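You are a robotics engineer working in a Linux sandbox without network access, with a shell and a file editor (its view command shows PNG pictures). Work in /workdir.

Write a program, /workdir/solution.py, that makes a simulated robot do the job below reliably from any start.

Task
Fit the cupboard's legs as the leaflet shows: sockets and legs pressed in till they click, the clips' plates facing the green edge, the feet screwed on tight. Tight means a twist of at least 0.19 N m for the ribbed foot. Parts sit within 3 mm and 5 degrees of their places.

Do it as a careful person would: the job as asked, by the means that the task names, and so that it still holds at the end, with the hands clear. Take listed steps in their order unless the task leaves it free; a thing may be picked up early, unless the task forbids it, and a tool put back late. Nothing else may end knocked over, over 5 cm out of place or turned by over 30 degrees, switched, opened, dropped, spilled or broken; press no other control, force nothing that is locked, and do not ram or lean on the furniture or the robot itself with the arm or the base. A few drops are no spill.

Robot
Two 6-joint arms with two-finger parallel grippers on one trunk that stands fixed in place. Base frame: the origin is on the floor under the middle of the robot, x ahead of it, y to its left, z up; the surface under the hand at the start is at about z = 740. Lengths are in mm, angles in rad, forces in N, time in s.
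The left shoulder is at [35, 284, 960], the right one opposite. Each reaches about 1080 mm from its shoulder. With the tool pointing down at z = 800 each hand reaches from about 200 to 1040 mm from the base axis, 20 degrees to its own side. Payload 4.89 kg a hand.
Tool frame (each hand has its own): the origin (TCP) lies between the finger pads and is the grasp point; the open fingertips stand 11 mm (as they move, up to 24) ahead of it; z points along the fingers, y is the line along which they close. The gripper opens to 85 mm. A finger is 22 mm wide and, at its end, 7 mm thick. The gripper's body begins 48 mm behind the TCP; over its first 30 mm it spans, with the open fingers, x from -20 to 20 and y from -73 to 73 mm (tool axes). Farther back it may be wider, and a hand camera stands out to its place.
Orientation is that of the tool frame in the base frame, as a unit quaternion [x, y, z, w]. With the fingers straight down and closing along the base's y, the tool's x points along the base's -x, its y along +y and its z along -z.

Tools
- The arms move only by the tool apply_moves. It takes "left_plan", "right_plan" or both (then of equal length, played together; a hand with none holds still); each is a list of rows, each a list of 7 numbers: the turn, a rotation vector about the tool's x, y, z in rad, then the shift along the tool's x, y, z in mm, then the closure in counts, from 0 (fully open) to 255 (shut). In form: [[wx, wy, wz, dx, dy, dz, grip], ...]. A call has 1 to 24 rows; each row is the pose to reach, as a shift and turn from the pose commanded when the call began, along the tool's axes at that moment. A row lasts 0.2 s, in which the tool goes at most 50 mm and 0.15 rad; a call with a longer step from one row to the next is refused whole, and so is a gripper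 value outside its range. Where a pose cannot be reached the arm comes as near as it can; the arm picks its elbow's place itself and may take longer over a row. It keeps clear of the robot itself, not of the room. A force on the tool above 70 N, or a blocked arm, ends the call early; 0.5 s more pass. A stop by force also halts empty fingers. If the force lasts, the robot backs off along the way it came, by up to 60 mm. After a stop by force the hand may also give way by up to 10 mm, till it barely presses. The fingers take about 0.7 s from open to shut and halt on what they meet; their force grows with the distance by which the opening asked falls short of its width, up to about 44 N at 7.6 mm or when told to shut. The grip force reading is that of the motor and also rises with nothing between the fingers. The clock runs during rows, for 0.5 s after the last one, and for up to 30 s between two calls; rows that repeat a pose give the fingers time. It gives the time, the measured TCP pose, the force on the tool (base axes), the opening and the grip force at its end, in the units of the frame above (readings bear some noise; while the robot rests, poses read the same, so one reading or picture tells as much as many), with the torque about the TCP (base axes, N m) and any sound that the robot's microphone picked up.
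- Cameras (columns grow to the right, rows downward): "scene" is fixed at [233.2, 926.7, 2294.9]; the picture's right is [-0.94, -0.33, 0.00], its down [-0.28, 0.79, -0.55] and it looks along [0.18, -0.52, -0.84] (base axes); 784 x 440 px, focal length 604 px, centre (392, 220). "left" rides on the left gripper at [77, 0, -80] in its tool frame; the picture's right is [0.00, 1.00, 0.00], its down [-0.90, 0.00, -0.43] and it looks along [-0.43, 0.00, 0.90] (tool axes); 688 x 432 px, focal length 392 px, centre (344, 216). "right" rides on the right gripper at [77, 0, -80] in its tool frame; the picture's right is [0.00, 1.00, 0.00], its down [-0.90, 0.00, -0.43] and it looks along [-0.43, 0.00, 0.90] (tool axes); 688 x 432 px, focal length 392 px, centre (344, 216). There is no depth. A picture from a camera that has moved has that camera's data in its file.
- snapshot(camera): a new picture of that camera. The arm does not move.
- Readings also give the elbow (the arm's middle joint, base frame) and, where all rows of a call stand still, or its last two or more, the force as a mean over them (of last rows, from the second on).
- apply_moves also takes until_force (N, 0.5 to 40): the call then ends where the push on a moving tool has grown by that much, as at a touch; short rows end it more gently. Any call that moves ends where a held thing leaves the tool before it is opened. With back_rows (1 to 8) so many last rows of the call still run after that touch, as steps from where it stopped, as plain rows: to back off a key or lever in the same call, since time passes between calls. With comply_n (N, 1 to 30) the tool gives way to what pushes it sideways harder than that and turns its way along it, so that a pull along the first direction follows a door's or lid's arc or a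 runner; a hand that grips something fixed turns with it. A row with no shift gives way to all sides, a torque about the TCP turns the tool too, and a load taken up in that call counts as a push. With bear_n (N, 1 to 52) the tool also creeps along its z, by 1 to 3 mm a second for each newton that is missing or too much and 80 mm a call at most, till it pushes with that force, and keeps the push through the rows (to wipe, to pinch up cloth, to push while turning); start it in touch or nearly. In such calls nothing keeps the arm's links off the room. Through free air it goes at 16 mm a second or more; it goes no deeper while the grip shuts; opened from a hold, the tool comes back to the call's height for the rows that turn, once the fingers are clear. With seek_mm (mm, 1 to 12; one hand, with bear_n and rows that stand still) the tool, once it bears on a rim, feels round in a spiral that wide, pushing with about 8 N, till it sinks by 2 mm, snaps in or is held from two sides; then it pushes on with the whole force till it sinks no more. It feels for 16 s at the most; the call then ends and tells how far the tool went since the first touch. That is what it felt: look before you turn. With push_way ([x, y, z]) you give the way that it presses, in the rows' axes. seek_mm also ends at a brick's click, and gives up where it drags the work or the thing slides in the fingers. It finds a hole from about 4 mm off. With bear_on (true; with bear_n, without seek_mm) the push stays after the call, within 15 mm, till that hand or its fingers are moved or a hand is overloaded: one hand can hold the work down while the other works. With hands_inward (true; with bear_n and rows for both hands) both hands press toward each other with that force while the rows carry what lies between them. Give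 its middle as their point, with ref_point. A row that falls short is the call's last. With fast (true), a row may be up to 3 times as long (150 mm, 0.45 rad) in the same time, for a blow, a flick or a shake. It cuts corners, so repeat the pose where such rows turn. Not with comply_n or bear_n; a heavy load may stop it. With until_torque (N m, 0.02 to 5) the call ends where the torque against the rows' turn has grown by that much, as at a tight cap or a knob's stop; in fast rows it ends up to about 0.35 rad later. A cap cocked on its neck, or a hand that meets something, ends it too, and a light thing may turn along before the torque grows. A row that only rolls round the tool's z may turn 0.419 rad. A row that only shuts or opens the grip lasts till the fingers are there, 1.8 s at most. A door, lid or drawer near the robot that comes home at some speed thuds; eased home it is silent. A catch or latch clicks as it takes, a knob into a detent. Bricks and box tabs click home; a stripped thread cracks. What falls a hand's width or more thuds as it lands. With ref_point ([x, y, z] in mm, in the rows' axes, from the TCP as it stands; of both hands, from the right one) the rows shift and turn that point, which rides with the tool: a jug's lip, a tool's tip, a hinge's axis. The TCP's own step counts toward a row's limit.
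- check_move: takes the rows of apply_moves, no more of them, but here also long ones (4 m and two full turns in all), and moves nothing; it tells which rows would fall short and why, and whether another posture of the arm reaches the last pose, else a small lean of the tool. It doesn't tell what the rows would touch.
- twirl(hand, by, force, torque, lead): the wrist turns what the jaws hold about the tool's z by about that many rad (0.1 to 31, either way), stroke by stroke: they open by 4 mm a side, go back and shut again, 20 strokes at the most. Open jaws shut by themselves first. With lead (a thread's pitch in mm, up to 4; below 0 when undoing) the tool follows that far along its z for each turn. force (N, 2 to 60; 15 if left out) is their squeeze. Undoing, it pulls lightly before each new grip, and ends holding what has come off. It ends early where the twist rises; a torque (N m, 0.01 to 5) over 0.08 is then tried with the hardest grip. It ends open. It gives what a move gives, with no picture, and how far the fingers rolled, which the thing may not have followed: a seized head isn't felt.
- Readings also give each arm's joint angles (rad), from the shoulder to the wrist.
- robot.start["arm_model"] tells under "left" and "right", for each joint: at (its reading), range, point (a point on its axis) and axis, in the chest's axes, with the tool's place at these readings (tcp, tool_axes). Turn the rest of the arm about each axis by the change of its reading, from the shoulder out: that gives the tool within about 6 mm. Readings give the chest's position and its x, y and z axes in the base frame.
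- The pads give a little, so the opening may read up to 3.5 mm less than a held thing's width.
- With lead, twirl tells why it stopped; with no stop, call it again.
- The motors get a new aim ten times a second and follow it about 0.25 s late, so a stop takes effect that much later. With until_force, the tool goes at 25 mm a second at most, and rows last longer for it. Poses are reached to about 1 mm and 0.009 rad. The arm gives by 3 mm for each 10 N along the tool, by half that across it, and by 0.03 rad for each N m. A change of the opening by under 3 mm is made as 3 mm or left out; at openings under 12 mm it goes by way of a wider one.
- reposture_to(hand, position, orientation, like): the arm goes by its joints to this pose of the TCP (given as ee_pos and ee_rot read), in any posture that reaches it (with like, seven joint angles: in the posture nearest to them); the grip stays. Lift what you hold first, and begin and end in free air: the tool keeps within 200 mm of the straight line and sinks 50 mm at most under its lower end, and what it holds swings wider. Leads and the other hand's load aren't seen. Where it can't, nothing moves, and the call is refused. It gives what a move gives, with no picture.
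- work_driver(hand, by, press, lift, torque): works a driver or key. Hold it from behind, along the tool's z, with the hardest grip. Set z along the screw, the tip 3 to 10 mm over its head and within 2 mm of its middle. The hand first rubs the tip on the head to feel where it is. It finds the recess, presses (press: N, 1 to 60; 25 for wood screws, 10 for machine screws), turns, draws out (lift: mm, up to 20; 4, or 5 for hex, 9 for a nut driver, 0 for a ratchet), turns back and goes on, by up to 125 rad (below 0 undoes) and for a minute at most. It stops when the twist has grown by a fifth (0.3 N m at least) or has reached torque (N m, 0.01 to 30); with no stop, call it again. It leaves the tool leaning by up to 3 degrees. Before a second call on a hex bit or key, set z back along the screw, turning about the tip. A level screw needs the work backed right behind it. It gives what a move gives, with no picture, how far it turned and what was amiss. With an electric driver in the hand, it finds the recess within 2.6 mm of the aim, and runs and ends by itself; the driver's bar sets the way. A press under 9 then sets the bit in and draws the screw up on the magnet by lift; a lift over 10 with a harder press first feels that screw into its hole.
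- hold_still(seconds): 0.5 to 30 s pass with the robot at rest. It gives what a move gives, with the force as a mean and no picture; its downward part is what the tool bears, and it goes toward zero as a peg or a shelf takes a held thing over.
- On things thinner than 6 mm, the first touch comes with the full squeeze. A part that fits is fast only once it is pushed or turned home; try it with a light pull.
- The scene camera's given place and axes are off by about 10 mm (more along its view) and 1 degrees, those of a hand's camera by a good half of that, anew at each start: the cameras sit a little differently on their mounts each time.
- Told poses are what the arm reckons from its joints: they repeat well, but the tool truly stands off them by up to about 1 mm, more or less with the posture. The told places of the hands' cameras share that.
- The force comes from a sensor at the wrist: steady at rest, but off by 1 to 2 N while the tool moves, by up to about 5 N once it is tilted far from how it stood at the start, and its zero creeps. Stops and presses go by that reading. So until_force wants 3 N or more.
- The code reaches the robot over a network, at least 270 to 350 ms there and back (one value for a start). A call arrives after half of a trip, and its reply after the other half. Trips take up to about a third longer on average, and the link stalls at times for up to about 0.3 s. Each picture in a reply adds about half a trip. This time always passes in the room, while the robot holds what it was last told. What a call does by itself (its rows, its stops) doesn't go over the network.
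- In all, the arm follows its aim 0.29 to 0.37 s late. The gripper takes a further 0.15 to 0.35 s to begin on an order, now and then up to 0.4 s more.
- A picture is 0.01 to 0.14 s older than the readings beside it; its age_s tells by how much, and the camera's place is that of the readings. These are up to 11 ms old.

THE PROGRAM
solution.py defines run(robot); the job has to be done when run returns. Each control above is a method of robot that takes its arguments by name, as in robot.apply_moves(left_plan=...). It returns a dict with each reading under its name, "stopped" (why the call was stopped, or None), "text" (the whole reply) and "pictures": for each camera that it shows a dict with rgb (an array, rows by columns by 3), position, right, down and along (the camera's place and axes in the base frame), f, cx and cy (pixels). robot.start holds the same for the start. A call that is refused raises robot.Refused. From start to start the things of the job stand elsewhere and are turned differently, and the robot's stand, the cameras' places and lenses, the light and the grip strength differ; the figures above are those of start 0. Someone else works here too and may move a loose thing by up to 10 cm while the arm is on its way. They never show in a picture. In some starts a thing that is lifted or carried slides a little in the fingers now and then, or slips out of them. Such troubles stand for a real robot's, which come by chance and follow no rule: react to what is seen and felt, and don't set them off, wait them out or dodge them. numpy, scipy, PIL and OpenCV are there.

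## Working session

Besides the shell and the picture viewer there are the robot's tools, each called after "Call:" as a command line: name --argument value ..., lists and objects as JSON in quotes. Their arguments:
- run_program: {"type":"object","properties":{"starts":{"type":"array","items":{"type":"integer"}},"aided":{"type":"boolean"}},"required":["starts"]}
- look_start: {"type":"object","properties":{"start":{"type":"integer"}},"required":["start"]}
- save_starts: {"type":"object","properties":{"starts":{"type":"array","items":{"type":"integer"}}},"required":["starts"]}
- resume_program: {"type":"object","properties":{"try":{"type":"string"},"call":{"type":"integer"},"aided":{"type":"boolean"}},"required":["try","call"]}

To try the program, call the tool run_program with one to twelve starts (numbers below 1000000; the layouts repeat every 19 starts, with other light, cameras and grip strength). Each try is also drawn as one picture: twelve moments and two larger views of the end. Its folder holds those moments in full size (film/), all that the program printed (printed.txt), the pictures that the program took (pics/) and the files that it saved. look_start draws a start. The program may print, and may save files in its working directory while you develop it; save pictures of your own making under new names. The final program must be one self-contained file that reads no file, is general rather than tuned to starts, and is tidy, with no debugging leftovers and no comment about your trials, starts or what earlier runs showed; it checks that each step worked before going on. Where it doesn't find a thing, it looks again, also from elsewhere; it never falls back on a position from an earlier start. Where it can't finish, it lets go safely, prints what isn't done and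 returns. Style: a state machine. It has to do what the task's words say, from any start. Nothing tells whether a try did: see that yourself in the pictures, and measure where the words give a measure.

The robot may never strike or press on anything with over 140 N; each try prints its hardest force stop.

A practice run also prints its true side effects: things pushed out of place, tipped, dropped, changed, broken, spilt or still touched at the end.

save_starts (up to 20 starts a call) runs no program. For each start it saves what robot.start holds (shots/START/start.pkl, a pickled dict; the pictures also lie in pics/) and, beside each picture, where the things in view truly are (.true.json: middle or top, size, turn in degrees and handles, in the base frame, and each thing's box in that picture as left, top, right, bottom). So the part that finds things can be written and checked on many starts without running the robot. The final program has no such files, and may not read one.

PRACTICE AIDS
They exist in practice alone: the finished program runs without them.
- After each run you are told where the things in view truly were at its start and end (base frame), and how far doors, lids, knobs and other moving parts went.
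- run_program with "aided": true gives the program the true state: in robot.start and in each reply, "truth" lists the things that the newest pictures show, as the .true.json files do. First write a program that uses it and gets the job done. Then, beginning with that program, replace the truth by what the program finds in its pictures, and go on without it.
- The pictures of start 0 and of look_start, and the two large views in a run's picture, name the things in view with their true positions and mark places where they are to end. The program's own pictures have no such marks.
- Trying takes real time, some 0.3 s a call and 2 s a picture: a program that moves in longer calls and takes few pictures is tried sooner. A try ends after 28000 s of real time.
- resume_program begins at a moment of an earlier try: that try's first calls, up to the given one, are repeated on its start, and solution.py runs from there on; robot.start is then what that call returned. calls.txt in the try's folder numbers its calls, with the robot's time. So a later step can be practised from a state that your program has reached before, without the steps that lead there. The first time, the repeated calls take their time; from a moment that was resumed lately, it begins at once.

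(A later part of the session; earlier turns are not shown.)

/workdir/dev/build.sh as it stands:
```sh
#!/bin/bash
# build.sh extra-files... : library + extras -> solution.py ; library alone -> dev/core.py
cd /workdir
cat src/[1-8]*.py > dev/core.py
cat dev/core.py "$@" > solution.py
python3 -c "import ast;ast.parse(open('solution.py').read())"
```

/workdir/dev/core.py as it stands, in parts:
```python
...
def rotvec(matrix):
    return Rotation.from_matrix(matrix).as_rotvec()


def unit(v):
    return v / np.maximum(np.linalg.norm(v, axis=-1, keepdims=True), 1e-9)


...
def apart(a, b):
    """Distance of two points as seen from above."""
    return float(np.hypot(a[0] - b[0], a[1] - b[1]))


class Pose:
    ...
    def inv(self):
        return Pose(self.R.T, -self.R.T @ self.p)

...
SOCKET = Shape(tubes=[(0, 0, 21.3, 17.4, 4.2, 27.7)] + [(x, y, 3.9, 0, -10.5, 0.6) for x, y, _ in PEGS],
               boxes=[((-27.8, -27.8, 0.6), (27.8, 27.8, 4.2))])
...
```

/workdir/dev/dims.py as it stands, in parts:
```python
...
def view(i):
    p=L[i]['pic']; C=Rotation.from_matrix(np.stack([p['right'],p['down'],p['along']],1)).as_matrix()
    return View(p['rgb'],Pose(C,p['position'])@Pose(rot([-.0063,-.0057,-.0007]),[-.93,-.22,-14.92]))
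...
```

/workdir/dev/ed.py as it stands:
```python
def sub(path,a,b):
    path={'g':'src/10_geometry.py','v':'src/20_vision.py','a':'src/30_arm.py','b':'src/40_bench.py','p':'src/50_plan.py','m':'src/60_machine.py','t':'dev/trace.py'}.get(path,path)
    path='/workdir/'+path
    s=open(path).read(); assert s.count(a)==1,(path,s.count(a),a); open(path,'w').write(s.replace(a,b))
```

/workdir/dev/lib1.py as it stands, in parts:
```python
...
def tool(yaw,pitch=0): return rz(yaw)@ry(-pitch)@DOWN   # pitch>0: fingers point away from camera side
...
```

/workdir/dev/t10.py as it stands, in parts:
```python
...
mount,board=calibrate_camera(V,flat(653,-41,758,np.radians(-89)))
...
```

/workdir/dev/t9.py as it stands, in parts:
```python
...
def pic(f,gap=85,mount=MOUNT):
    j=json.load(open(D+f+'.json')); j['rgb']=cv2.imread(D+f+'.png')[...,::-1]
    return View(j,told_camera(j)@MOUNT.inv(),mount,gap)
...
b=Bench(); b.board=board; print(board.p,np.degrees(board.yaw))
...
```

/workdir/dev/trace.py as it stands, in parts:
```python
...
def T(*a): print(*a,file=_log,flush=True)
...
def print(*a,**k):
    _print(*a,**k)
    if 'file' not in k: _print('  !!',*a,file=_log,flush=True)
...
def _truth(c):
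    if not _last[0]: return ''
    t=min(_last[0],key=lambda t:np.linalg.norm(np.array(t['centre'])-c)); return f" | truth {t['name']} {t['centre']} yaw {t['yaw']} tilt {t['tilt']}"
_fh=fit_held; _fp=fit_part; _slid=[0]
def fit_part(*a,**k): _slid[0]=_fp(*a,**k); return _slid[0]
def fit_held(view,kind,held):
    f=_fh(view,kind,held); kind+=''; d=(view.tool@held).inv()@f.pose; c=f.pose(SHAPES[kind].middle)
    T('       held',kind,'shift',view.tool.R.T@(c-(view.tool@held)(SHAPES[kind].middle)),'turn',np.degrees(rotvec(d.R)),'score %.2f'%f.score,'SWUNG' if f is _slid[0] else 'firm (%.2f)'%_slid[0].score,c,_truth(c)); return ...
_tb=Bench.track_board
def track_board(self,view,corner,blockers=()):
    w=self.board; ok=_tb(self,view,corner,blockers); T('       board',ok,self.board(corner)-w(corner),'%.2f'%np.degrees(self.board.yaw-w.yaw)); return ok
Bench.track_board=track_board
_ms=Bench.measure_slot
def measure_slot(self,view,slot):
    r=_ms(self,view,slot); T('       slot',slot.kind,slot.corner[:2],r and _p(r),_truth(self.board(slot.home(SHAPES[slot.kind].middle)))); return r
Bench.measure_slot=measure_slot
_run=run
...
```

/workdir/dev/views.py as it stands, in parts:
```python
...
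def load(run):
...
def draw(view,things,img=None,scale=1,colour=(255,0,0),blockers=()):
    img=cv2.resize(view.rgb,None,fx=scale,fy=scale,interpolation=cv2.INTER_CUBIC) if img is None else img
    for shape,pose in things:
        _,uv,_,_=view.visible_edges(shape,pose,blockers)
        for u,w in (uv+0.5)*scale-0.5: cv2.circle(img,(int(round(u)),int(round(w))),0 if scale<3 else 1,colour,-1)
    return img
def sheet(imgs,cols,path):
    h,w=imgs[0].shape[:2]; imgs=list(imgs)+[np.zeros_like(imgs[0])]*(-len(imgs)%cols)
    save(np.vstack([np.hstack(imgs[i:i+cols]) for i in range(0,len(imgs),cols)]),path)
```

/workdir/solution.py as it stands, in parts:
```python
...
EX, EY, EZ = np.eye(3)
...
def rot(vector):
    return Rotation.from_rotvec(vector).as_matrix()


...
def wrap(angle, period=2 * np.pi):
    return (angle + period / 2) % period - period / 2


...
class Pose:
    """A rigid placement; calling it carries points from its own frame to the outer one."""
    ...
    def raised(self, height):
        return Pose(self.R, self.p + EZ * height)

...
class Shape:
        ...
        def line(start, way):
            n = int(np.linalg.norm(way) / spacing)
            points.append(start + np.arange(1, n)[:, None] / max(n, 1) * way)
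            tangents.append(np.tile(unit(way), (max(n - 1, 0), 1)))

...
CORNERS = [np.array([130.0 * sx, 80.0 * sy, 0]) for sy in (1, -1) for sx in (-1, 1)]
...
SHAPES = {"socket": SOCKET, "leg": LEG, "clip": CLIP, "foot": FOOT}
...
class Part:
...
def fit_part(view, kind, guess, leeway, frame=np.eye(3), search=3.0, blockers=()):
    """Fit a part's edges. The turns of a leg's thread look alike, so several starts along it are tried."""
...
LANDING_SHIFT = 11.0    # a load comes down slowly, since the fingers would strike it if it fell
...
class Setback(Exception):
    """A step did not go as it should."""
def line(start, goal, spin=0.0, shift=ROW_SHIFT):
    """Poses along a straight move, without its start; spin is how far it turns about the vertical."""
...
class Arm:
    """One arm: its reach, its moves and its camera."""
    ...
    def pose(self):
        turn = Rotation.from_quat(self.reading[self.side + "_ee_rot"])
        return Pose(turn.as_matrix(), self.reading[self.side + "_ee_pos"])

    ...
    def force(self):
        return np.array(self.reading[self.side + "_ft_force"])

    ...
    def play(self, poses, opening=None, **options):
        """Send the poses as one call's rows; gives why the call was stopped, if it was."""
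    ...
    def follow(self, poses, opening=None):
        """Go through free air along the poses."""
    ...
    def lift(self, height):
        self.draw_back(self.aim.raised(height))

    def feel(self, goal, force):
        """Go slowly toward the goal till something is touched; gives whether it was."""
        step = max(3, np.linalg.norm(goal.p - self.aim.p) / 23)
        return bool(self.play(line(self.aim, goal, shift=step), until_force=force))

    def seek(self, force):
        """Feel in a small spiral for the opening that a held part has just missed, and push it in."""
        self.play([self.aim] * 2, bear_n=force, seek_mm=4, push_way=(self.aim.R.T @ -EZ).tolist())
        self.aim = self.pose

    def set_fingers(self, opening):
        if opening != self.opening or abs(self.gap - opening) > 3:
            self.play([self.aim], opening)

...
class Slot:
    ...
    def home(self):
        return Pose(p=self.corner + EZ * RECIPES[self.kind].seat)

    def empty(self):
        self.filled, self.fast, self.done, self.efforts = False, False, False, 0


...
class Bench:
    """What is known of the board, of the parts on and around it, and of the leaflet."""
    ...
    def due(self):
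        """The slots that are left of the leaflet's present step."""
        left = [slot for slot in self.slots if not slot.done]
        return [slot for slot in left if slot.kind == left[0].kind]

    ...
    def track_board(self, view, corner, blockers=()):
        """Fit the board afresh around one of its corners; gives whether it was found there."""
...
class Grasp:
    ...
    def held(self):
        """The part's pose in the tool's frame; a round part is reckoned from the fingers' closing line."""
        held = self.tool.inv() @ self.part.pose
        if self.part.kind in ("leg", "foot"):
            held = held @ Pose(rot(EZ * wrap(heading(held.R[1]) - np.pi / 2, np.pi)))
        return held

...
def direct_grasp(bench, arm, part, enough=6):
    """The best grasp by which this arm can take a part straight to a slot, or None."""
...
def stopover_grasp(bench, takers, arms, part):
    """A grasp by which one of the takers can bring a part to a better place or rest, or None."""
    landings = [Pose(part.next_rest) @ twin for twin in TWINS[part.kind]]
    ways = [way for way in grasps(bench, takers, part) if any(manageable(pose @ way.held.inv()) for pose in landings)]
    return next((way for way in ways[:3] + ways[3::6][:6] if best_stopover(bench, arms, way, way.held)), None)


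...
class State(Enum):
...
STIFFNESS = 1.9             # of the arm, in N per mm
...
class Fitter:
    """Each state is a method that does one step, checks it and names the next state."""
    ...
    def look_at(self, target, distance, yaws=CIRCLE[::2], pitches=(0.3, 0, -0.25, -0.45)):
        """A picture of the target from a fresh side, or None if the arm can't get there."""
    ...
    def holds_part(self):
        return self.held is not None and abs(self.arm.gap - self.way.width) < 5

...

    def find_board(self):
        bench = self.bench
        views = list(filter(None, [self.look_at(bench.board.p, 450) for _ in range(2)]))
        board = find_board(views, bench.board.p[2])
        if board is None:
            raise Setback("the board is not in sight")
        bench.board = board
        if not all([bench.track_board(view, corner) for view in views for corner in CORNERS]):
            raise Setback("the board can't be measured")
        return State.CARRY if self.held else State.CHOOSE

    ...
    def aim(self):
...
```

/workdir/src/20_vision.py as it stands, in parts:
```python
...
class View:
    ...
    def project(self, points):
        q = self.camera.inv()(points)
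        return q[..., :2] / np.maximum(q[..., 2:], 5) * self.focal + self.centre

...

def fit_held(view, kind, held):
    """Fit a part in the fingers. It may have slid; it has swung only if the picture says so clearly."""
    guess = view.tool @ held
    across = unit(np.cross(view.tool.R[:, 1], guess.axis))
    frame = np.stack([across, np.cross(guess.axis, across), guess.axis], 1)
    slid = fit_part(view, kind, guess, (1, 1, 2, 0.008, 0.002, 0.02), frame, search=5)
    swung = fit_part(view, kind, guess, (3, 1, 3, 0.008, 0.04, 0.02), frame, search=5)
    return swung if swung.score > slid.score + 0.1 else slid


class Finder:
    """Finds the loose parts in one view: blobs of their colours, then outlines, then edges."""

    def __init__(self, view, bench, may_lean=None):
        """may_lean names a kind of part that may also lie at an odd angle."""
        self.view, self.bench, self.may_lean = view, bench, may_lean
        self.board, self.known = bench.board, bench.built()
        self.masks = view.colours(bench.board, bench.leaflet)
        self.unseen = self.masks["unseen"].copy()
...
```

```bash
cd /workdir/dev; cat > p31.py <<'EOF'
from ed import sub
# A + B
sub('m','''HARDEST_PRESS = 56.0
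''','''HARDEST_PRESS = 56.0
HEAVY = 4.0                 # N; more than any part weighs, less than a corner of the board
''')
sub('m','''        self.inspected = False

    def run(self):''','''        self.board_lost = self.inspected = False

    def run(self):''')
sub('m','''    def let_go(self, height):
''','''    def comes_free(self, height, unloaded):
        """Lift the held part. If it pulls the board up with it, lower it again."""
        arm = self.arm
        arm.lift(height)
        if unloaded - arm.force[2] < HEAVY:
            return True
        arm.play(line(arm.aim, arm.aim.raised(-height), shift=LANDING_SHIFT))
        return False

    def let_go(self, height):
''')
sub('m','''        arm.set_fingers(0)
        if abs(arm.gap - way.width) > 3.5:
''','''        unloaded = arm.force[2]
        arm.set_fingers(0)
        if abs(arm.gap - way.width) > 3.5:
''')
sub('m','''        arm.follow(line(arm.aim, way.tool.raised(30)))
        return State.CARRY
''','''        if not self.comes_free(25, unloaded):
            arm.set_fingers(way.opening)
            self.board_lost = True
            raise Setback(f"the {way.part.kind} sticks in the board")
        return State.CARRY
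''')
sub('m','''        arm.clicked = False
        if not arm.feel(home.raised(recipe.entry + 8), 8):
            arm.feel(home.raised(-3 - recipe.push / STIFFNESS), recipe.push)
        if self.holds_part() and recipe.caught < arm.pose.p[2] - home.p[2] < recipe.entry + 5:
            arm.seek(recipe.push)
        height = arm.pose.p[2] - home.p[2]
        if not self.holds_part():
            raise Setback(f"the {self.slot.kind} has left the fingers")
        if height > recipe.caught:
            print(f"the {self.slot.kind} stopped {height:.0f} mm short of its place")
            self.misses += 1
            arm.lift(recipe.hover - height)
            return State.CARRY
''','''        arm.clicked, unloaded = False, arm.force[2]

        def shortfall():
            """How far the part is from home. A click counts for more, since it may have slid in the fingers."""
            if not self.holds_part():
                raise Setback(f"the {self.slot.kind} has left the fingers")
            return 0 if arm.clicked else arm.pose.p[2] - home.p[2]

        if not arm.feel(home.raised(recipe.entry + 8), 8):
            arm.feel(home.raised(-3 - recipe.push / STIFFNESS), recipe.push)
        if recipe.caught < shortfall() < recipe.entry + 5:
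            arm.seek(recipe.push)
        height = shortfall()
        if height > recipe.caught and self.comes_free(15, unloaded):
            print(f"the {self.slot.kind} stopped {height:.0f} mm short of its place")
            self.misses += 1
            arm.lift(recipe.hover - height - 15)
            return State.CARRY
''')
# C
sub('m','''        bench = self.bench
        views = list(filter(None, [self.look_at(bench.board.p, 450) for _ in range(2)]))
''','''        bench, self.board_lost = self.bench, True
        views = list(filter(None, [self.look_at(bench.board.p, 450) for _ in range(2)]))
''')
sub('m','''        if not all([bench.track_board(view, corner) for view in views for corner in CORNERS]):
            raise Setback("the board can't be measured")
''','''        if np.mean([bench.track_board(view, corner) for view in views for corner in CORNERS]) < 0.6:
            raise Setback("the board can't be measured")
        self.board_lost = False
''')
sub('m','''            arm.lift(30 if arm.aim.p[2] < self.bench.table + 250 else 0)
            return State.CARRY
''','''            arm.lift(30 if arm.aim.p[2] < self.bench.table + 250 else 0)
            return State.FIND_BOARD if self.board_lost else State.CARRY
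''')
sub('m','''        arm.lift(60)
        return State.SEARCH if''','''        arm.lift(60)
        if self.board_lost:
            return State.FIND_BOARD
        return State.SEARCH if''')
# D
sub('v','''    """Fit a part in the fingers. It may have slid; it has swung only if the picture says so clearly."""
''','''    """Fit a part in the fingers. It may have slid; it has spun or swung only if the picture says so clearly."""
''')
sub('v','''    slid = fit_part(view, kind, guess, (1, 1, 2, 0.008, 0.002, 0.02), frame, search=5)
    swung = fit_part(view, kind, guess, (3, 1, 3, 0.008, 0.04, 0.02), frame, search=5)
    return swung if swung.score > slid.score + 0.1 else slid
''','''    slid, swung = (1, 1, 2, 0.008, 0.002, 0.02), (3, 1, 3, 0.008, 0.04, 0.02)
    cases = [(0, slid, 0), (0, swung, 0.1)]
    cases += [(spin, slid, 0.04) for spin in (-0.2, -0.1, 0.1, 0.2) if kind in ("socket", "clip")]
    fits = [(fit_part(view, kind, guess @ Pose(rot(EZ * spin)), leeway, frame, search=5), doubt)
            for spin, leeway, doubt in cases]
    return max(fits, key=lambda pair: pair[0].score - pair[1])[0]
''')
EOF
python3 p31.py && cd .. && bash dev/build.sh && cp tmp/final_v2.py solution.py && cd dev && python3 t9.py; cat t10.py; cat views.py
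```

```text
[610.48  -0.16 757.3 ] -92.49977824298503
[(array([ 520.78, -427.3 ,  758.92]), np.float64(81.1029808150467), 1.8195689966804103)]
080_right fit_held 0.62 [ 0.34 -0.05  7.85]
     -0.15 0.65 [ 0.24 -0.05  5.3 ] [ 0.64 -0.34 -1.33]
     -0.1 0.55 [-0.44  0.    5.74] [-0.02 -0.52  0.4 ]
     -0.05 0.65 [ 0.24 -0.05  5.3 ] [ 0.64 -0.34 -1.33]
     0 0.62 [ 0.34 -0.05  7.85] [ 0.38 -0.35 -1.09]
     0.05 0.65 [ 0.24 -0.05  5.3 ] [ 0.64 -0.34 -1.33]
     0.1 0.62 [ 0.34 -0.05  7.85] [ 0.38 -0.35 -1.09]
     0.15 0.65 [ 0.24 -0.05  5.3 ] [ 0.64 -0.34 -1.33]
087_right fit_held 0.63 [-0.1  -0.08  6.13]
     -0.15 0.62 [-0.21 -0.07  6.05] [-0.49 -0.65  0.13]
     -0.1 0.63 [-0.1  -0.08  6.13] [-0.49 -0.62  0.14]
     -0.05 0.62 [-0.21 -0.07  6.05] [-0.49 -0.65  0.13]
     0 0.63 [-0.1  -0.08  6.13] [-0.49 -0.62  0.14]
     0.05 0.62 [-0.21 -0.07  6.05] [-0.49 -0.65  0.13]
     0.1 0.63 [-0.1  -0.08  6.13] [-0.49 -0.62  0.14]
     0.15 0.62 [ 0.   -0.08  6.21] [-0.48 -0.6   0.13]
094_right fit_held 0.58 [-0.46 -2.1   2.27]
     -0.15 0.52 [ 0.46 -0.08  5.1 ] [-0.24 -0.66  0.04]
     -0.1 0.52 [ 0.53 -0.06  5.16] [-0.23 -0.64  0.03]
     -0.05 0.52 [ 0.46 -0.08  5.1 ] [-0.24 -0.66  0.04]
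     0 0.58 [-0.46 -2.1   2.27] [ 1.1  -0.9  -0.91]
     0.05 0.63 [-0.31 -0.94  4.79] [-0.16 -0.71  0.05]
     0.1 0.63 [-0.28 -0.94  4.82] [-0.15 -0.7   0.05]
     0.15 0.52 [ 0.46 -0.05  5.13] [-0.23 -0.65  0.03]
from views import *
import json,os
D='/workdir/runs/032_start45/pics/'
def pic(f,gap=85,mount=MOUNT):
    j=json.load(open(D+f+'.json')); j['rgb']=cv2.imread(D+f+'.png')[...,::-1]
    return View(j,told_camera(j)@MOUNT.inv(),mount,gap)
N=[os.path.basename(f)[:-4] for f in sorted(glob.glob(D+'*_right.png'))]
V=[pic(f) for f in N[1:10]]; del V[4]
mount,board=calibrate_camera(V,flat(653,-41,758,np.radians(-89)))
b=Bench(); b.board=board; print(board.p,np.degrees(board.yaw))
ims=[]
for f in ('062_right','080_right'):
    v=pic(f,41.7,mount); slot=min(b.slots[:4],key=lambda s:apart(board(s.corner),v.tool.p))
    guess=(board@slot.home).raised(50); guess=Pose(guess.R,(*v.tool.p[:2],guess.p[2])); held=v.tool.inv()@guess
    print(f,v.tool.p,held.p)
    for s in (0,-3,-6,-9,-12):
        G=fit_held(v,'socket',held@Pose(p=EZ*s)); print('    ',s,round(G.score,2),np.degrees(rotvec(G.pose.R@guess.R.T)),v.tool.R.T@(G.pose.p-guess.p))
        if s in (0,-9) and f=='080_right': ims.append(draw(v,[(SOCKET,G.pose)],scale=3)[400:1200,600:1400])
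sheet(ims,2,'/workdir/tmp/s43.png')
import sys,pickle,glob
sys.path.insert(0,'/workdir/dev')
from core import *
np.set_printoptions(precision=2,suppress=True,linewidth=200)
def load(run):
    d=glob.glob(f'/workdir/runs/{run}*')[0]
    out=[]
    for p in pickle.load(open(d+'/views.pkl','rb')):
        pic=dict(p['pic']); pic['rgb']=cv2.imdecode(pic['rgb'],1)
        v=View(pic,Pose(*p['tool']),Pose(*p['mount']),p['gap']); v.info=p
        v.board=p['board'] and Pose(*p['board']); v.held=p['held'] and Pose(*p['held']); v.truth=p['truth']
        out.append(v)
    return out
def save(img,path): cv2.imwrite(path,np.ascontiguousarray(img[...,::-1]))
def draw(view,things,img=None,scale=1,colour=(255,0,0),blockers=()):
    img=cv2.resize(view.rgb,None,fx=scale,fy=scale,interpolation=cv2.INTER_CUBIC) if img is None else img
    for shape,pose in things:
        _,uv,_,_=view.visible_edges(shape,pose,blockers)
        for u,w in (uv+0.5)*scale-0.5: cv2.circle(img,(int(round(u)),int(round(w))),0 if scale<3 else 1,colour,-1)
    return img
def sheet(imgs,cols,path):
    h,w=imgs[0].shape[:2]; imgs=list(imgs)+[np.zeros_like(imgs[0])]*(-len(imgs)%cols)
    save(np.vstack([np.hstack(imgs[i:i+cols]) for i in range(0,len(imgs),cols)]),path)
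```

```bash
cd /workdir/dev; cat > t11.py <<'EOF'
exec(open('t9.py').read().split("v=pic('071_right'")[0])
ims=[]
for f in ('080_right','087_right','094_right'):
    v=pic(f,42,mount); slot=min(b.slots[:4],key=lambda s:apart(board(s.corner),v.tool.p))
    guess=(board@slot.home).raised(50); guess=Pose(guess.R,(*v.tool.p[:2],guess.p[2])); held=v.tool.inv()@guess
    across = unit(np.cross(v.tool.R[:, 1], guess.axis)); frame = np.stack([across, np.cross(guess.axis, across), guess.axis], 1)
    for s in np.radians(np.arange(-2,12,1.5)):
        G=fit_part(v,'socket',guess@Pose(rot(EZ*s)),(1,1,2,.008,.002,.02),frame,search=5); print(f,'%5.1f'%np.degrees(s),round(G.score,2),np.degrees(rotvec(G.pose.R@guess.R.T)),G.pose.p-guess.p)
    F=fit_held(v,'socket',held)
    g=v.rgb.astype(np.float32); v.rgb=(255*(g/255)**0.5).astype(np.uint8)
    ims.append(draw(v,[(SOCKET,F.pose)],scale=3)[550:1200,700:1400])
sheet(ims,3,'/workdir/tmp/s43.png')
EOF
python3 t11.py
```

```text
[610.48  -0.16 757.3 ] -92.49977824298503
080_right  -2.0 0.49 [ 0.21 -0.03 -2.07] [ 0.53 -0.4  -1.21]
080_right  -0.5 0.53 [ 0.1  -0.01  0.54] [ 0.42 -0.47 -1.13]
080_right   1.0 0.57 [-0.04 -0.01  3.8 ] [ 0.38 -0.59 -1.09]
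080_right   2.5 0.66 [ 0.22 -0.04  5.28] [ 0.64 -0.34 -1.33]
080_right   4.0 0.66 [ 0.31 -0.07  5.52] [ 0.68 -0.28 -1.35]
080_right   5.5 0.53 [-0.44 -0.    5.75] [-0.01 -0.52  0.39]
080_right   7.0 0.53 [-0.34 -0.02  5.82] [-0.02 -0.5   0.4 ]
080_right   8.5 0.52 [-0.04 -0.12  5.99] [-0.04 -0.46  0.43]
080_right  10.0 0.59 [ 0.49 -0.09  6.13] [ 0.8  -0.13 -1.46]
080_right  11.5 0.59 [ 0.34 -0.05  7.95] [ 0.37 -0.33 -1.08]
087_right  -2.0 0.46 [-0.06 -0.05 -1.66] [-0.56 -0.6   0.18]
087_right  -0.5 0.48 [-0.05 -0.07 -0.14] [-0.54 -0.63  0.15]
087_right   1.0 0.51 [-0.11 -0.05  1.49] [-0.59 -0.66  0.2 ]
087_right   2.5 0.62 [-0.21 -0.07  6.05] [-0.48 -0.65  0.14]
087_right   4.0 0.63 [-0.16 -0.07  6.09] [-0.48 -0.64  0.13]
087_right   5.5 0.63 [-0.12 -0.07  6.12] [-0.49 -0.63  0.14]
087_right   7.0 0.62 [-0.08 -0.08  6.16] [-0.48 -0.61  0.14]
087_right   8.5 0.62 [-0.   -0.08  6.2 ] [-0.48 -0.6   0.13]
087_right  10.0 0.6 [ 0.07 -0.09  6.31] [-0.46 -0.57  0.12]
087_right  11.5 0.61 [ 0.18 -0.08  7.08] [-0.57 -0.46  0.19]
094_right  -2.0 0.4 [-0.21 -0.08 -1.74] [-1.14 -0.65  0.71]
094_right  -0.5 0.48 [-0.11  0.01  0.61] [ 0.15 -0.72 -1.47]
094_right   1.0 0.55 [-0.39 -0.08  4.15] [-0.73 -0.85  0.36]
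094_right   2.5 0.51 [ 0.38 -0.07  5.06] [-0.23 -0.67  0.03]
094_right   4.0 0.52 [ 0.48 -0.06  5.12] [-0.23 -0.65  0.02]
094_right   5.5 0.52 [ 0.55 -0.08  5.17] [-0.23 -0.63  0.03]
094_right   7.0 0.51 [ 0.48 -0.15  5.17] [-0.22 -0.64  0.02]
094_right   8.5 0.51 [ 0.45 -0.04  5.15] [-0.23 -0.65  0.03]
094_right  10.0 0.49 [ 0.77 -0.09  7.89] [-0.57 -0.07 -0.49]
094_right  11.5 0.45 [ 0.67 -0.13 10.03] [-0.43  0.02 -0.45]
```

View /workdir/tmp/s43.png

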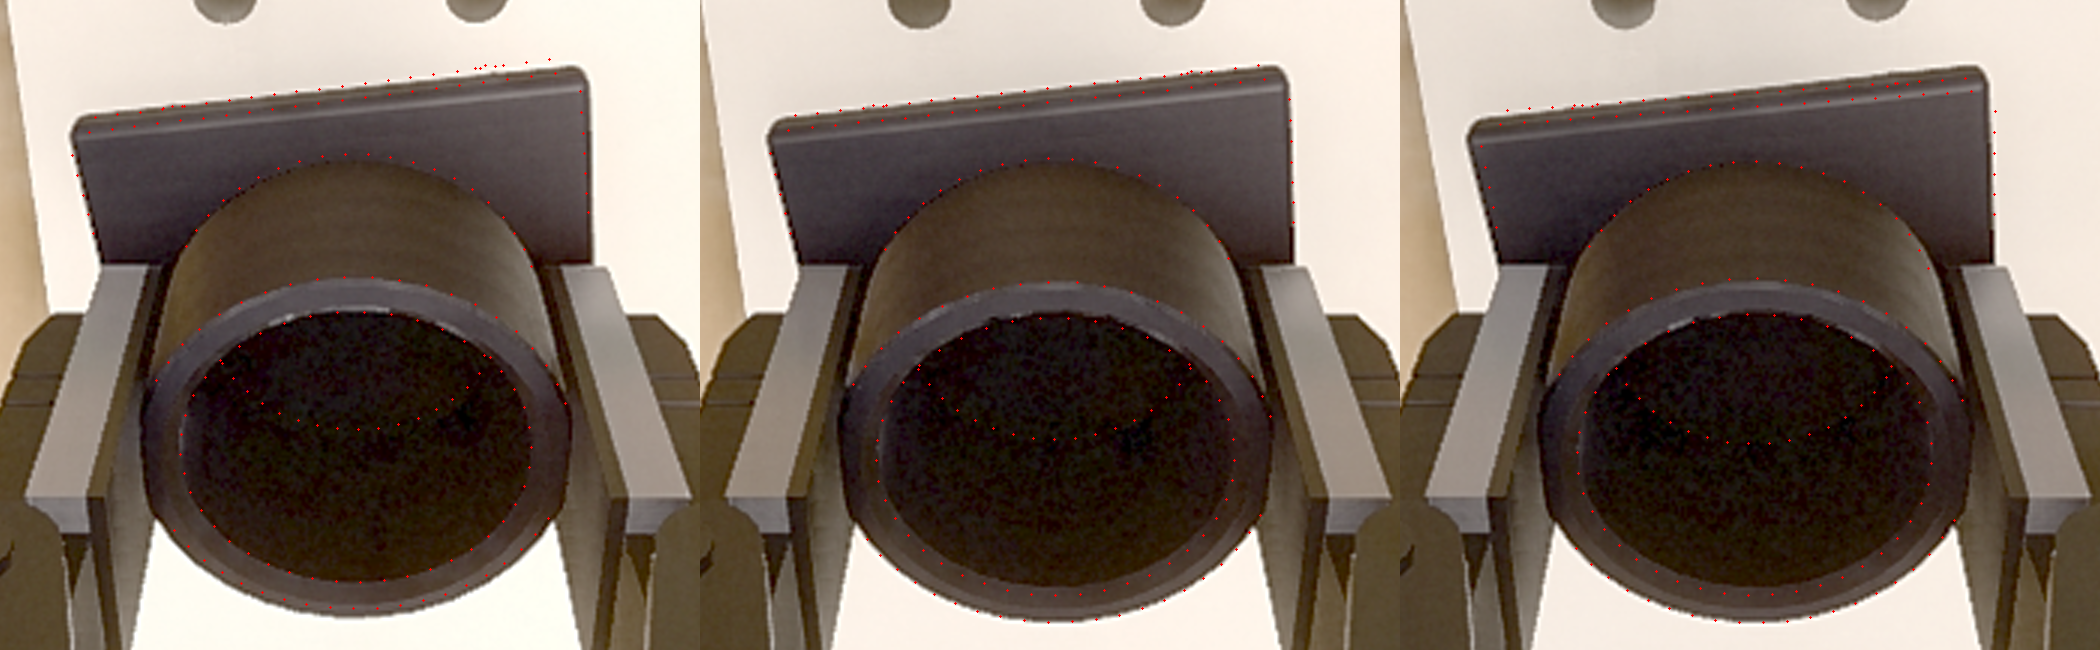

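```bash
cd /workdir/dev; python3 - <<'EOF'
from ed import sub
sub('v','''    cases += [(spin, slid, 0.04) for spin in (-0.2, -0.1, 0.1, 0.2) if kind in ("socket", "clip")]
''','''    if kind in ("socket", "clip"):
        cases += [(spin, slid, 0.04) for spin in np.linspace(-0.225, 0.225, 10)]
''')
EOF
cd ..; bash dev/build.sh; cp tmp/final_v2.py solution.py; cd dev
cat > t12.py <<'EOF'
from views import *
import os,time,multiprocessing as mp
def old(view,kind,held):
    guess = view.tool @ held
    across = unit(np.cross(view.tool.R[:, 1], guess.axis))
    frame = np.stack([across, np.cross(guess.axis, across), guess.axis], 1)
    slid = fit_part(view, kind, guess, (1, 1, 2, 0.008, 0.002, 0.02), frame, search=5)
    swung = fit_part(view, kind, guess, (3, 1, 3, 0.008, 0.04, 0.02), frame, search=5)
    return swung if swung.score > slid.score + 0.1 else slid
def one(run):
    out=[]
    try: V=load(run)
    except Exception as e: return out
    for n,v in enumerate(V):
        if v.held is None or not v.truth or not 38<v.info['gap']<45: continue
        c=(v.tool@v.held)((0,0,10))
        t=min(v.truth,key=lambda t:np.linalg.norm(np.array(t['centre'])-c))
        kind='socket' if 'socket' in t['name'] else 'clip' if 'clip' in t['name'] else None
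        if not kind or np.linalg.norm(np.array(t['centre'])-c)>15: continue
        t0=time.process_time(); a=old(v,kind,v.held); b=fit_held(v,kind,v.held); t0=time.process_time()-t0
        e=lambda f:np.degrees(wrap(f.pose.yaw-np.radians(t['yaw']),np.pi/2))
        out.append((run,n,kind,e(a),e(b),a.score,b.score,np.linalg.norm(a.pose.p-b.pose.p),t0))
    return out
runs=[os.path.basename(os.path.dirname(p)) for p in sorted(glob.glob('/workdir/runs/02[0-8]*/views.pkl'))]
with mp.Pool(4) as P: R=sum(P.map(one,runs),[])
for k in('socket','clip'):
    A=np.array([r[3:] for r in R if r[2]==k]); print(k,len(A),'rms old %.2f new %.2f'%tuple(np.sqrt((A[:,:2]**2).mean(0))),'max',np.abs(A[:,:2]).max(0),'cpu',A[:,-1].mean())
for r in R:
    if abs(r[3]-r[4])>0.5 or abs(r[4])>1.5 or r[7]>0.5: print(r[:3],np.array(r[3:]))
EOF
nproc; timeout 550 python3 t12.py
```

```text
2
socket 60 rms old 6.69 new 4.94 max [26.19 26.19] cpu 0.6374807290666669
clip 29 rms old 0.34 new 0.38 max [0.81 0.81] cpu 0.5095613152758622
('020_start20', 30, 'socket') [-0.2   0.68  0.54  0.6   1.67  0.66]
('020_start23', 17, 'socket') [-0.33  0.22  0.55  0.6   0.19  0.65]
('020_start23', 24, 'socket') [-0.17 -0.55  0.54  0.61  2.31  0.67]
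('021_start22', 28, 'socket') [-0.06  0.99  0.52  0.63  2.48  0.65]
('021_start23', 28, 'socket') [26.05 13.91  0.45  0.43  1.98  0.67]
('021_start23', 29, 'socket') [26.19 26.19  0.48  0.48  0.    0.61]
('021_start23', 30, 'socket') [26.13 17.42  0.51  0.49  0.73  0.54]
('021_start23', 31, 'socket') [25.15 16.37  0.47  0.54  0.68  0.57]
('021_start23', 37, 'socket') [-0.32  0.44  0.47  0.62  2.32  0.65]
('023_start30', 24, 'socket') [0.21 1.98 0.65 0.59 0.76 0.64]
('023_start30', 37, 'socket') [-0.19 -0.68  0.51  0.58  2.65  0.64]
('023_start30', 88, 'clip') [-0.13  0.75  0.88  0.92  0.7   0.45]
('023_start30', 89, 'clip') [0.02 0.56 0.88 0.92 0.41 0.46]
('027_start32', 21, 'socket') [0.02 0.7  0.48 0.55 2.24 0.65]
```

```bash
cd /workdir/dev; cat > t13.py <<'EOF'
exec(open('t12.py').read().split("def one(run)")[0])
ims=[]
for run,n in (('020_start20',30),('020_start23',24),('021_start22',28),('021_start23',37),('023_start30',24),('023_start30',37),('027_start32',21),('021_start23',28)):
    v=load(run)[n]; c=(v.tool@v.held)((0,0,10)); t=min(v.truth,key=lambda t:np.linalg.norm(np.array(t['centre'])-c))
    a=old(v,'socket',v.held); b=fit_held(v,'socket',v.held); g=v.tool@v.held
    f=lambda p:(v.tool.R.T@(p(SOCKET.middle)-t['centre']),np.degrees(rotvec(g.R.T@p.R)))
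    print(run,n,'tilt',t['tilt'],'guess',f(g)[0],'old',*f(a.pose),'%.2f'%a.score,'new',*f(b.pose),'%.2f'%b.score)
    v.rgb=(255*(v.rgb/255)**0.5).astype(np.uint8)
    im=draw(v,[(SOCKET,a.pose)],scale=3); im=draw(v,[(SOCKET,b.pose)],im,scale=3,colour=(0,255,0))
    u,w=(v.project(g(SOCKET.middle))*3).astype(int); w=min(w,1296-330)
    ims.append(im[w-270:w+330,u-300:u+300])
sheet(ims[:3]+ims[4:7],3,'/workdir/tmp/s43.png')
EOF
python3 t13.py
```

```text
020_start20 30 tilt 0 guess [ 0.6  -1.24  0.41] old [-0.42 -1.41  0.12] [0.53 0.09 0.22] 0.54 new [-0.99 -1.33  1.7 ] [-0.04  0.02  1.1 ] 0.60
020_start23 24 tilt 0 guess [-1.06  0.38  0.72] old [-0.82  0.77  0.48] [-0.13 -0.16  0.06] 0.54 new [-1.87  0.79  2.55] [-0.01  0.26 -0.33] 0.61
021_start22 28 tilt 0 guess [ 0.52 -0.16  0.08] old [ 0.13 -0.15 -0.55] [-0.16 -0.04  0.01] 0.52 new [-1.13 -0.17  1.6 ] [ 0.02 -0.    1.06] 0.63
021_start23 37 tilt 1 guess [-0.16  0.21 -1.16] old [ 0.61  0.55 -2.05] [-0.02  0.   -0.45] 0.47 new [-0.14  0.39  0.14] [0.67 0.04 0.31] 0.62
023_start30 24 tilt 1 guess [ 0.99 -0.54 -1.04] old [ 0.26 -0.53  0.47] [ 0.32 -1.28 -0.04] 0.65 new [-0.45 -0.52  1.02] [0.27 0.04 1.73] 0.59
023_start30 37 tilt 0 guess [-0.65  0.72 -0.76] old [-1.49  0.63 -0.98] [-0.54  0.13 -0.41] 0.51 new [-2.65  0.93  1.37] [ 0.2  -0.03 -0.9 ] 0.58
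027_start32 21 tilt 0 guess [ 0.45 -0.12  1.22] old [-0.69 -0.34  1.1 ] [0.59 0.28 0.5 ] 0.48 new [-1.6  -0.47  3.14] [0.12 0.09 1.18] 0.55
021_start23 28 tilt 1 guess [-0.65  0.61 -0.48] old [-2.07  0.82  1.91] [-0.05 -2.3  -0.96] 0.45 new [-0.58  1.29  1.39] [  0.15   0.05 -13.1 ] 0.43
```

View /workdir/tmp/s43.png

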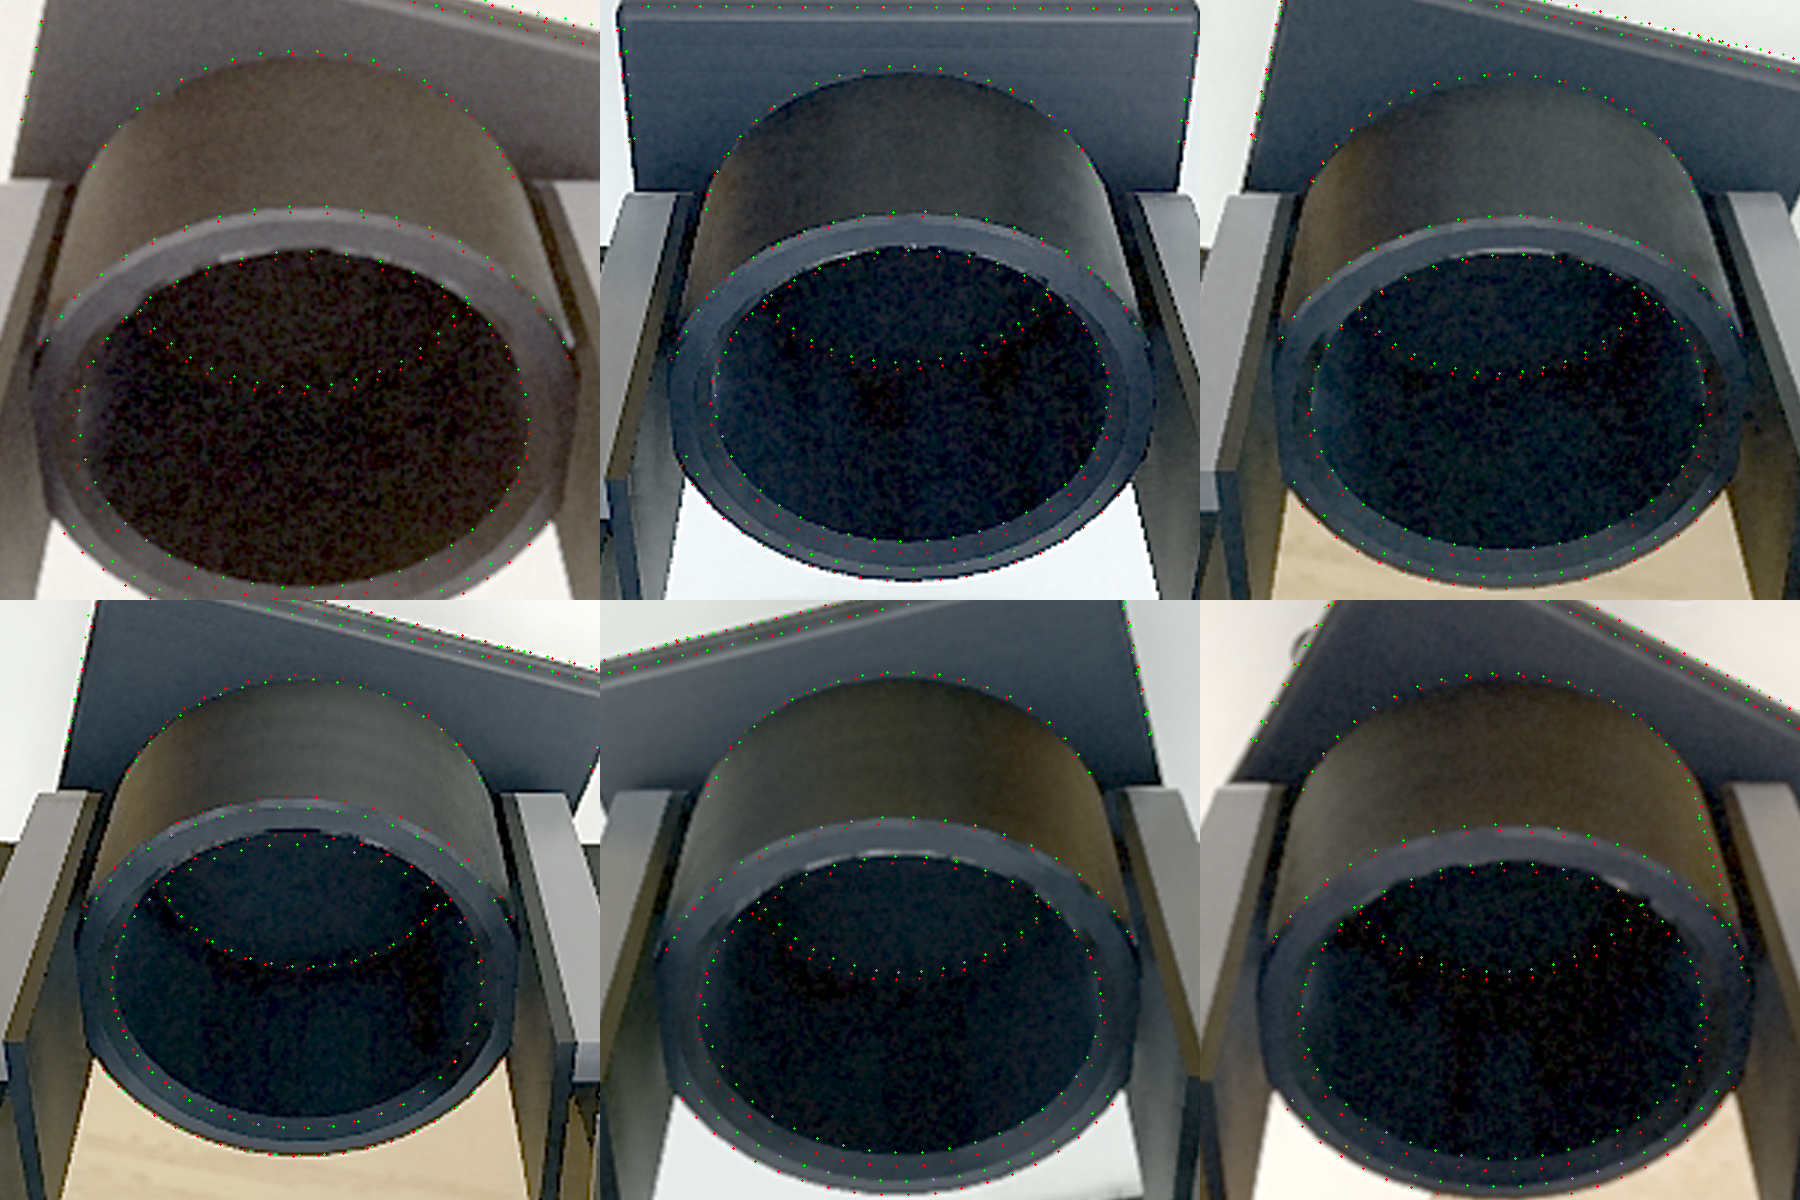

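```bash
cd /workdir/dev; python3 - <<'EOF'
import re
s=open('/workdir/src/20_vision.py').read()
a=s.index('def fit_held'); b=s.index('class Finder')
s=s[:a]+'''def fit_held(view, kind, held):
    """Fit a part in the fingers. It may have slid; it has spun or swung only if the picture says so clearly."""
    guess = view.tool @ held
    across = unit(np.cross(view.tool.R[:, 1], guess.axis))
    frame = np.stack([across, np.cross(guess.axis, across), guess.axis], 1)
    sliding, swinging = (1, 1, 2, 0.008, 0.002, 0.02), (3, 1, 3, 0.008, 0.04, 0.02)
    slid = fit_part(view, kind, guess, sliding, frame, search=5)
    if kind in ("socket", "clip"):
        starts = [guess @ Pose(rot(EZ * spin)) for spin in np.radians(np.arange(-45, 45, 3))]
        spun = max((fit_part(view, kind, start, sliding, frame, search=5) for start in starts), key=lambda f: f.score)
        spin = (guess.inv() @ spun.pose).yaw
        if abs(spin) > 0.04 and spun.score > slid.score + 0.03:
            guess, slid = guess @ Pose(rot(EZ * spin)), spun
    swung = fit_part(view, kind, guess, swinging, frame, search=5)
    return swung if swung.score > slid.score + 0.1 else slid


'''+s[b:]
open('/workdir/src/20_vision.py','w').write(s)
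EOF
cd ..; bash dev/build.sh; cp tmp/final_v2.py solution.py; cd dev; sed -i 's/Pool(4)/Pool(2)/' t12.py; timeout 550 python3 t12.py; python3 t9.py | grep fit_held
```

```text
socket 60 rms old 6.69 new 0.88 max [26.19  4.3 ] cpu 1.3564228710666666
clip 29 rms old 0.34 new 0.34 max [0.81 0.81] cpu 1.094100959379311
('021_start23', 28, 'socket') [26.05 -2.22  0.45  0.55  1.27  1.42]
('021_start23', 29, 'socket') [26.19 -3.09  0.48  0.59  0.41  1.44]
('021_start23', 30, 'socket') [26.13 -2.6   0.51  0.62  0.98  1.41]
('021_start23', 31, 'socket') [25.15 -4.3   0.47  0.61  0.15  1.39]
080_right fit_held 0.66 [ 0.26 -0.05  5.36]
087_right fit_held 0.63 [ 0.   -0.08  6.21]
094_right fit_held 0.52 [ 0.48 -0.08  5.11]
```

```bash
cd /workdir/dev; python3 - <<'EOF'
from ed import sub
sub('m','self.comes_free(25, unloaded)','self.comes_free(30, unloaded)')
s=open('trace.py').read()
a=s.index('_fh=fit_held'); b=s.index('_tb=Bench.track_board')
s=s[:a]+'''_fh=fit_held
def fit_held(view,kind,held):
    f=_fh(view,kind,held); d=(view.tool@held).inv()@f.pose; c=f.pose(SHAPES[kind].middle)
    T('       held',kind,'shift',view.tool.R.T@(c-(view.tool@held)(SHAPES[kind].middle)),'turn',np.degrees(rotvec(d.R)),'score %.2f'%f.score,c,_truth(c)); return f
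_lift=Arm.lift; _un=[None]
def lift(self,h):
    _lift(self,h)
    if _un[0] is not None: T('       pull %.1f'%(_un[0]-self.force[2])); _un[0]=None
Arm.lift=lift
_cf=Fitter.comes_free
def comes_free(self,h,unloaded): _un[0]=unloaded; return _cf(self,h,unloaded)
Fitter.comes_free=comes_free
'''+s[b:]
open('trace.py','w').write(s)
EOF
cat > sabotage3.py <<'EOF'

# ---- development: pretend slides, deafness and forgotten slots
_cnt={}; _deaf=[False]
_insert=Fitter.insert
def insert(self):
    k=self.way.part.kind; n=_cnt[k]=_cnt.get(k,0)+1
    if n<=2 and self.misses==0:
        d=9 if k=='socket' else 11 if n==1 else 14
        self.held=self.held@Pose(p=EZ*d); _deaf[0]=n==2; T('   ## SLID',k,d,'deaf' if n==2 else '')
    try: return _insert(self)
    finally: _deaf[0]=False
Fitter.insert=insert
_call2=Arm.call
def call(self,control,**a):
    r=_call2(self,control,**a)
    if _deaf[0]: self.clicked=False
    return r
Arm.call=call
_forgot=set(); _check=Fitter.check
def check(self):
    r=_check(self); s=self.slot; b=self.bench
    if s.done and s.kind in('socket',) and s.kind not in _forgot and len(b.due())==1:
        _forgot.add(s.kind); s.empty(); T('   ## FORGOT',s.kind)
        b.loose=[p for p in b.loose if p.kind!=s.kind]+[Part(s.kind,b.board@s.home,2.0)]
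        self.way=stopover_grasp(b,[self.arm],[],b.loose[-1]) or direct_grasp(b,self.arm,b.loose[-1])
        return State.APPROACH if self.way else State.SEARCH
    return r
Fitter.check=check
_fb=Fitter.find_board; _once=[]
def find_board(self):
    if not _once:
        _once.append(1); self.board_lost=True; raise Setback('sabotage')
    return _fb(self)
Fitter.find_board=find_board
EOF
sed -i 's/^_fb=Fitter.find_board/_fb=Fitter.find_board/; s/^def find_board(self):/def _find_board(self):/; s/^Fitter.find_board=find_board/Fitter.find_board=_find_board/' sabotage3.py
cd ..; bash dev/build.sh dev/trace.py dev/sabotage3.py; tail -12 solution.py
```

```text
        _forgot.add(s.kind); s.empty(); T('   ## FORGOT',s.kind)
        b.loose=[p for p in b.loose if p.kind!=s.kind]+[Part(s.kind,b.board@s.home,2.0)]
        self.way=stopover_grasp(b,[self.arm],[],b.loose[-1]) or direct_grasp(b,self.arm,b.loose[-1])
        return State.APPROACH if self.way else State.SEARCH
    return r
Fitter.check=check
_fb=Fitter.find_board; _once=[]
def _find_board(self):
    if not _once:
        _once.append(1); self.board_lost=True; raise Setback('sabotage')
    return _fb(self)
Fitter.find_board=_find_board
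```

Call:
run_program --starts '[45,43]' --aided true

```text
start 45: the program ran to its end; ended at 2017 s after 597 calls; force stops 0; side effects: none; picture: runs/036_start45/film.png
truly, at the start (base frame, mm): cupboard base middle [643.0, -41.0, 749.0], turned -89.0 degrees; orange plinth clip middle [824.0, 214.0, 750.0], turned -7.0 degrees; orange plinth clip middle [811.0, -322.0, 750.0], turned -64.0 degrees; leg socket middle [580.0, 198.0, 759.0], turned -108.0 degrees; grey leg middle [650.0, 346.0, 757.0], turned 124.0 degrees; leg socket middle [498.0, -310.0, 759.0], turned 75.0 degrees; grey leg middle [674.0, -504.0, 757.0], turned -128.0 degrees; ribbed foot middle [592.0, -291.0, 763.0], turned -104.0 degrees; leg socket middle [532.0, 292.0, 759.0], turned 147.0 degrees; grey leg middle [838.0, 81.0, 757.0], turned -84.0 degrees; ribbed foot middle [430.0, 135.0, 763.0], turned -72.0 degrees; leg socket middle [565.0, -399.0, 759.0], turned -12.0 degrees; grey leg middle [850.0, -458.0, 757.0], turned 89.0 degrees; ribbed foot middle [696.0, -343.0, 763.0], turned -119.0 degrees; leaflet middle [1018.0, -72.0, 873.0], turned -99.0 degrees
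truly, at the end (base frame, mm): cupboard base middle [640.0, -41.0, 749.0], turned -93.0 degrees; orange plinth clip middle [572.0, 93.0, 796.0], turned -93.0 degrees; orange plinth clip middle [558.0, -167.0, 796.0], turned -96.0 degrees; leg socket middle [738.0, 84.0, 767.0], turned -93.0 degrees; grey leg middle [738.0, 84.0, 819.0], turned 162.0 degrees; ribbed foot middle [578.0, 94.0, 867.0], turned -87.0 degrees; leg socket middle [724.0, -176.0, 767.0], turned 87.0 degrees; grey leg middle [564.0, -167.0, 818.0], turned -168.0 degrees; ribbed foot middle [724.0, -175.0, 867.0], turned -93.0 degrees; leg socket middle [578.0, 93.0, 767.0], turned 87.0 degrees; grey leg middle [724.0, -175.0, 818.0], turned 114.0 degrees; ribbed foot middle [737.0, 83.0, 868.0], turned -68.0 degrees; leg socket middle [564.0, -167.0, 767.0], turned -3.0 degrees; grey leg middle [578.0, 93.0, 818.0], turned -145.0 degrees; ribbed foot middle [564.0, -167.0, 867.0], turned -84.0 degrees
grasp: the socket sticks in the board
find_board: sabotage
aim: the leg is not seen in the fingers
aim: the leg is not seen in the fingers
the leg stopped 13 mm short of its place
approach: a leg is not where it was
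the clip stopped 10 mm short of its place
the clip stopped 13 mm short of its place
the foot stopped 21 mm short of its place
aim: the foot is not seen in the fingers
the foot stopped 24 mm short of its place
aim: the foot is not seen in the fingers
carry: the foot has left the fingers
all parts are fitted

start 43: the program ran to its end; ended at 2113 s after 628 calls; force stops 0; side effects: none; picture: runs/036_start43/film.png
truly, at the start (base frame, mm): cupboard base middle [599.0, 1.0, 749.0], turned -92.0 degrees; orange plinth clip middle [661.0, 271.0, 750.0], turned -117.0 degrees; orange plinth clip middle [767.0, -292.0, 750.0], turned 35.0 degrees; leg socket middle [734.0, 377.0, 759.0], turned 178.0 degrees; grey leg middle [626.0, 397.0, 757.0], turned -11.0 degrees; ribbed foot middle [527.0, 484.0, 763.0], turned 158.0 degrees; leg socket middle [628.0, -322.0, 759.0], turned -35.0 degrees; grey leg middle [798.0, -423.0, 757.0], turned -43.0 degrees; ribbed foot middle [938.0, -233.0, 763.0], turned -162.0 degrees; leg socket middle [466.0, 382.0, 759.0], turned -8.0 degrees; grey leg middle [878.0, 376.0, 757.0], turned -166.0 degrees; ribbed foot middle [575.0, 277.0, 763.0], turned -89.0 degrees; leg socket middle [521.0, -427.0, 759.0], turned 81.0 degrees; grey leg middle [811.0, 73.0, 757.0], turned 87.0 degrees; ribbed foot middle [493.0, -327.0, 763.0], turned 43.0 degrees; leaflet middle [995.0, 87.0, 873.0], turned -85.0 degrees
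truly, at the end (base frame, mm): cupboard base middle [588.0, -20.0, 749.0], turned -91.0 degrees; orange plinth clip middle [514.0, 111.0, 796.0], turned -90.0 degrees; orange plinth clip middle [511.0, -149.0, 796.0], turned -92.0 degrees; leg socket middle [681.0, 108.0, 767.0], turned 179.0 degrees; grey leg middle [521.0, 111.0, 818.0], turned 156.0 degrees; ribbed foot middle [517.0, -150.0, 867.0], turned -145.0 degrees; leg socket middle [677.0, -152.0, 767.0], turned -1.0 degrees; grey leg middle [517.0, -150.0, 818.0], turned 164.0 degrees; ribbed foot middle [678.0, -152.0, 868.0], turned -154.0 degrees; leg socket middle [521.0, 111.0, 766.0], turned -1.0 degrees; ribbed foot middle [521.0, 111.0, 867.0], turned -110.0 degrees; leg socket middle [517.0, -149.0, 767.0], turned 89.0 degrees; grey leg middle [681.0, 108.0, 819.0], turned 164.0 degrees; ribbed foot middle [681.0, 108.0, 868.0], turned 107.0 degrees
find_board: sabotage
grasp: the socket sticks in the board
the leg stopped 13 mm short of its place
the clip stopped 10 mm short of its place
the clip stopped 13 mm short of its place
the foot stopped 21 mm short of its place
aim: the foot is not seen in the fingers
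the foot stopped 23 mm short of its place
aim: the foot is not seen in the fingers
carry: the left arm did not get where it was sent (stopped in row 24 (left hand): the held thing left the tool; the commanded pose is now the measured one)
all parts are fitted
```

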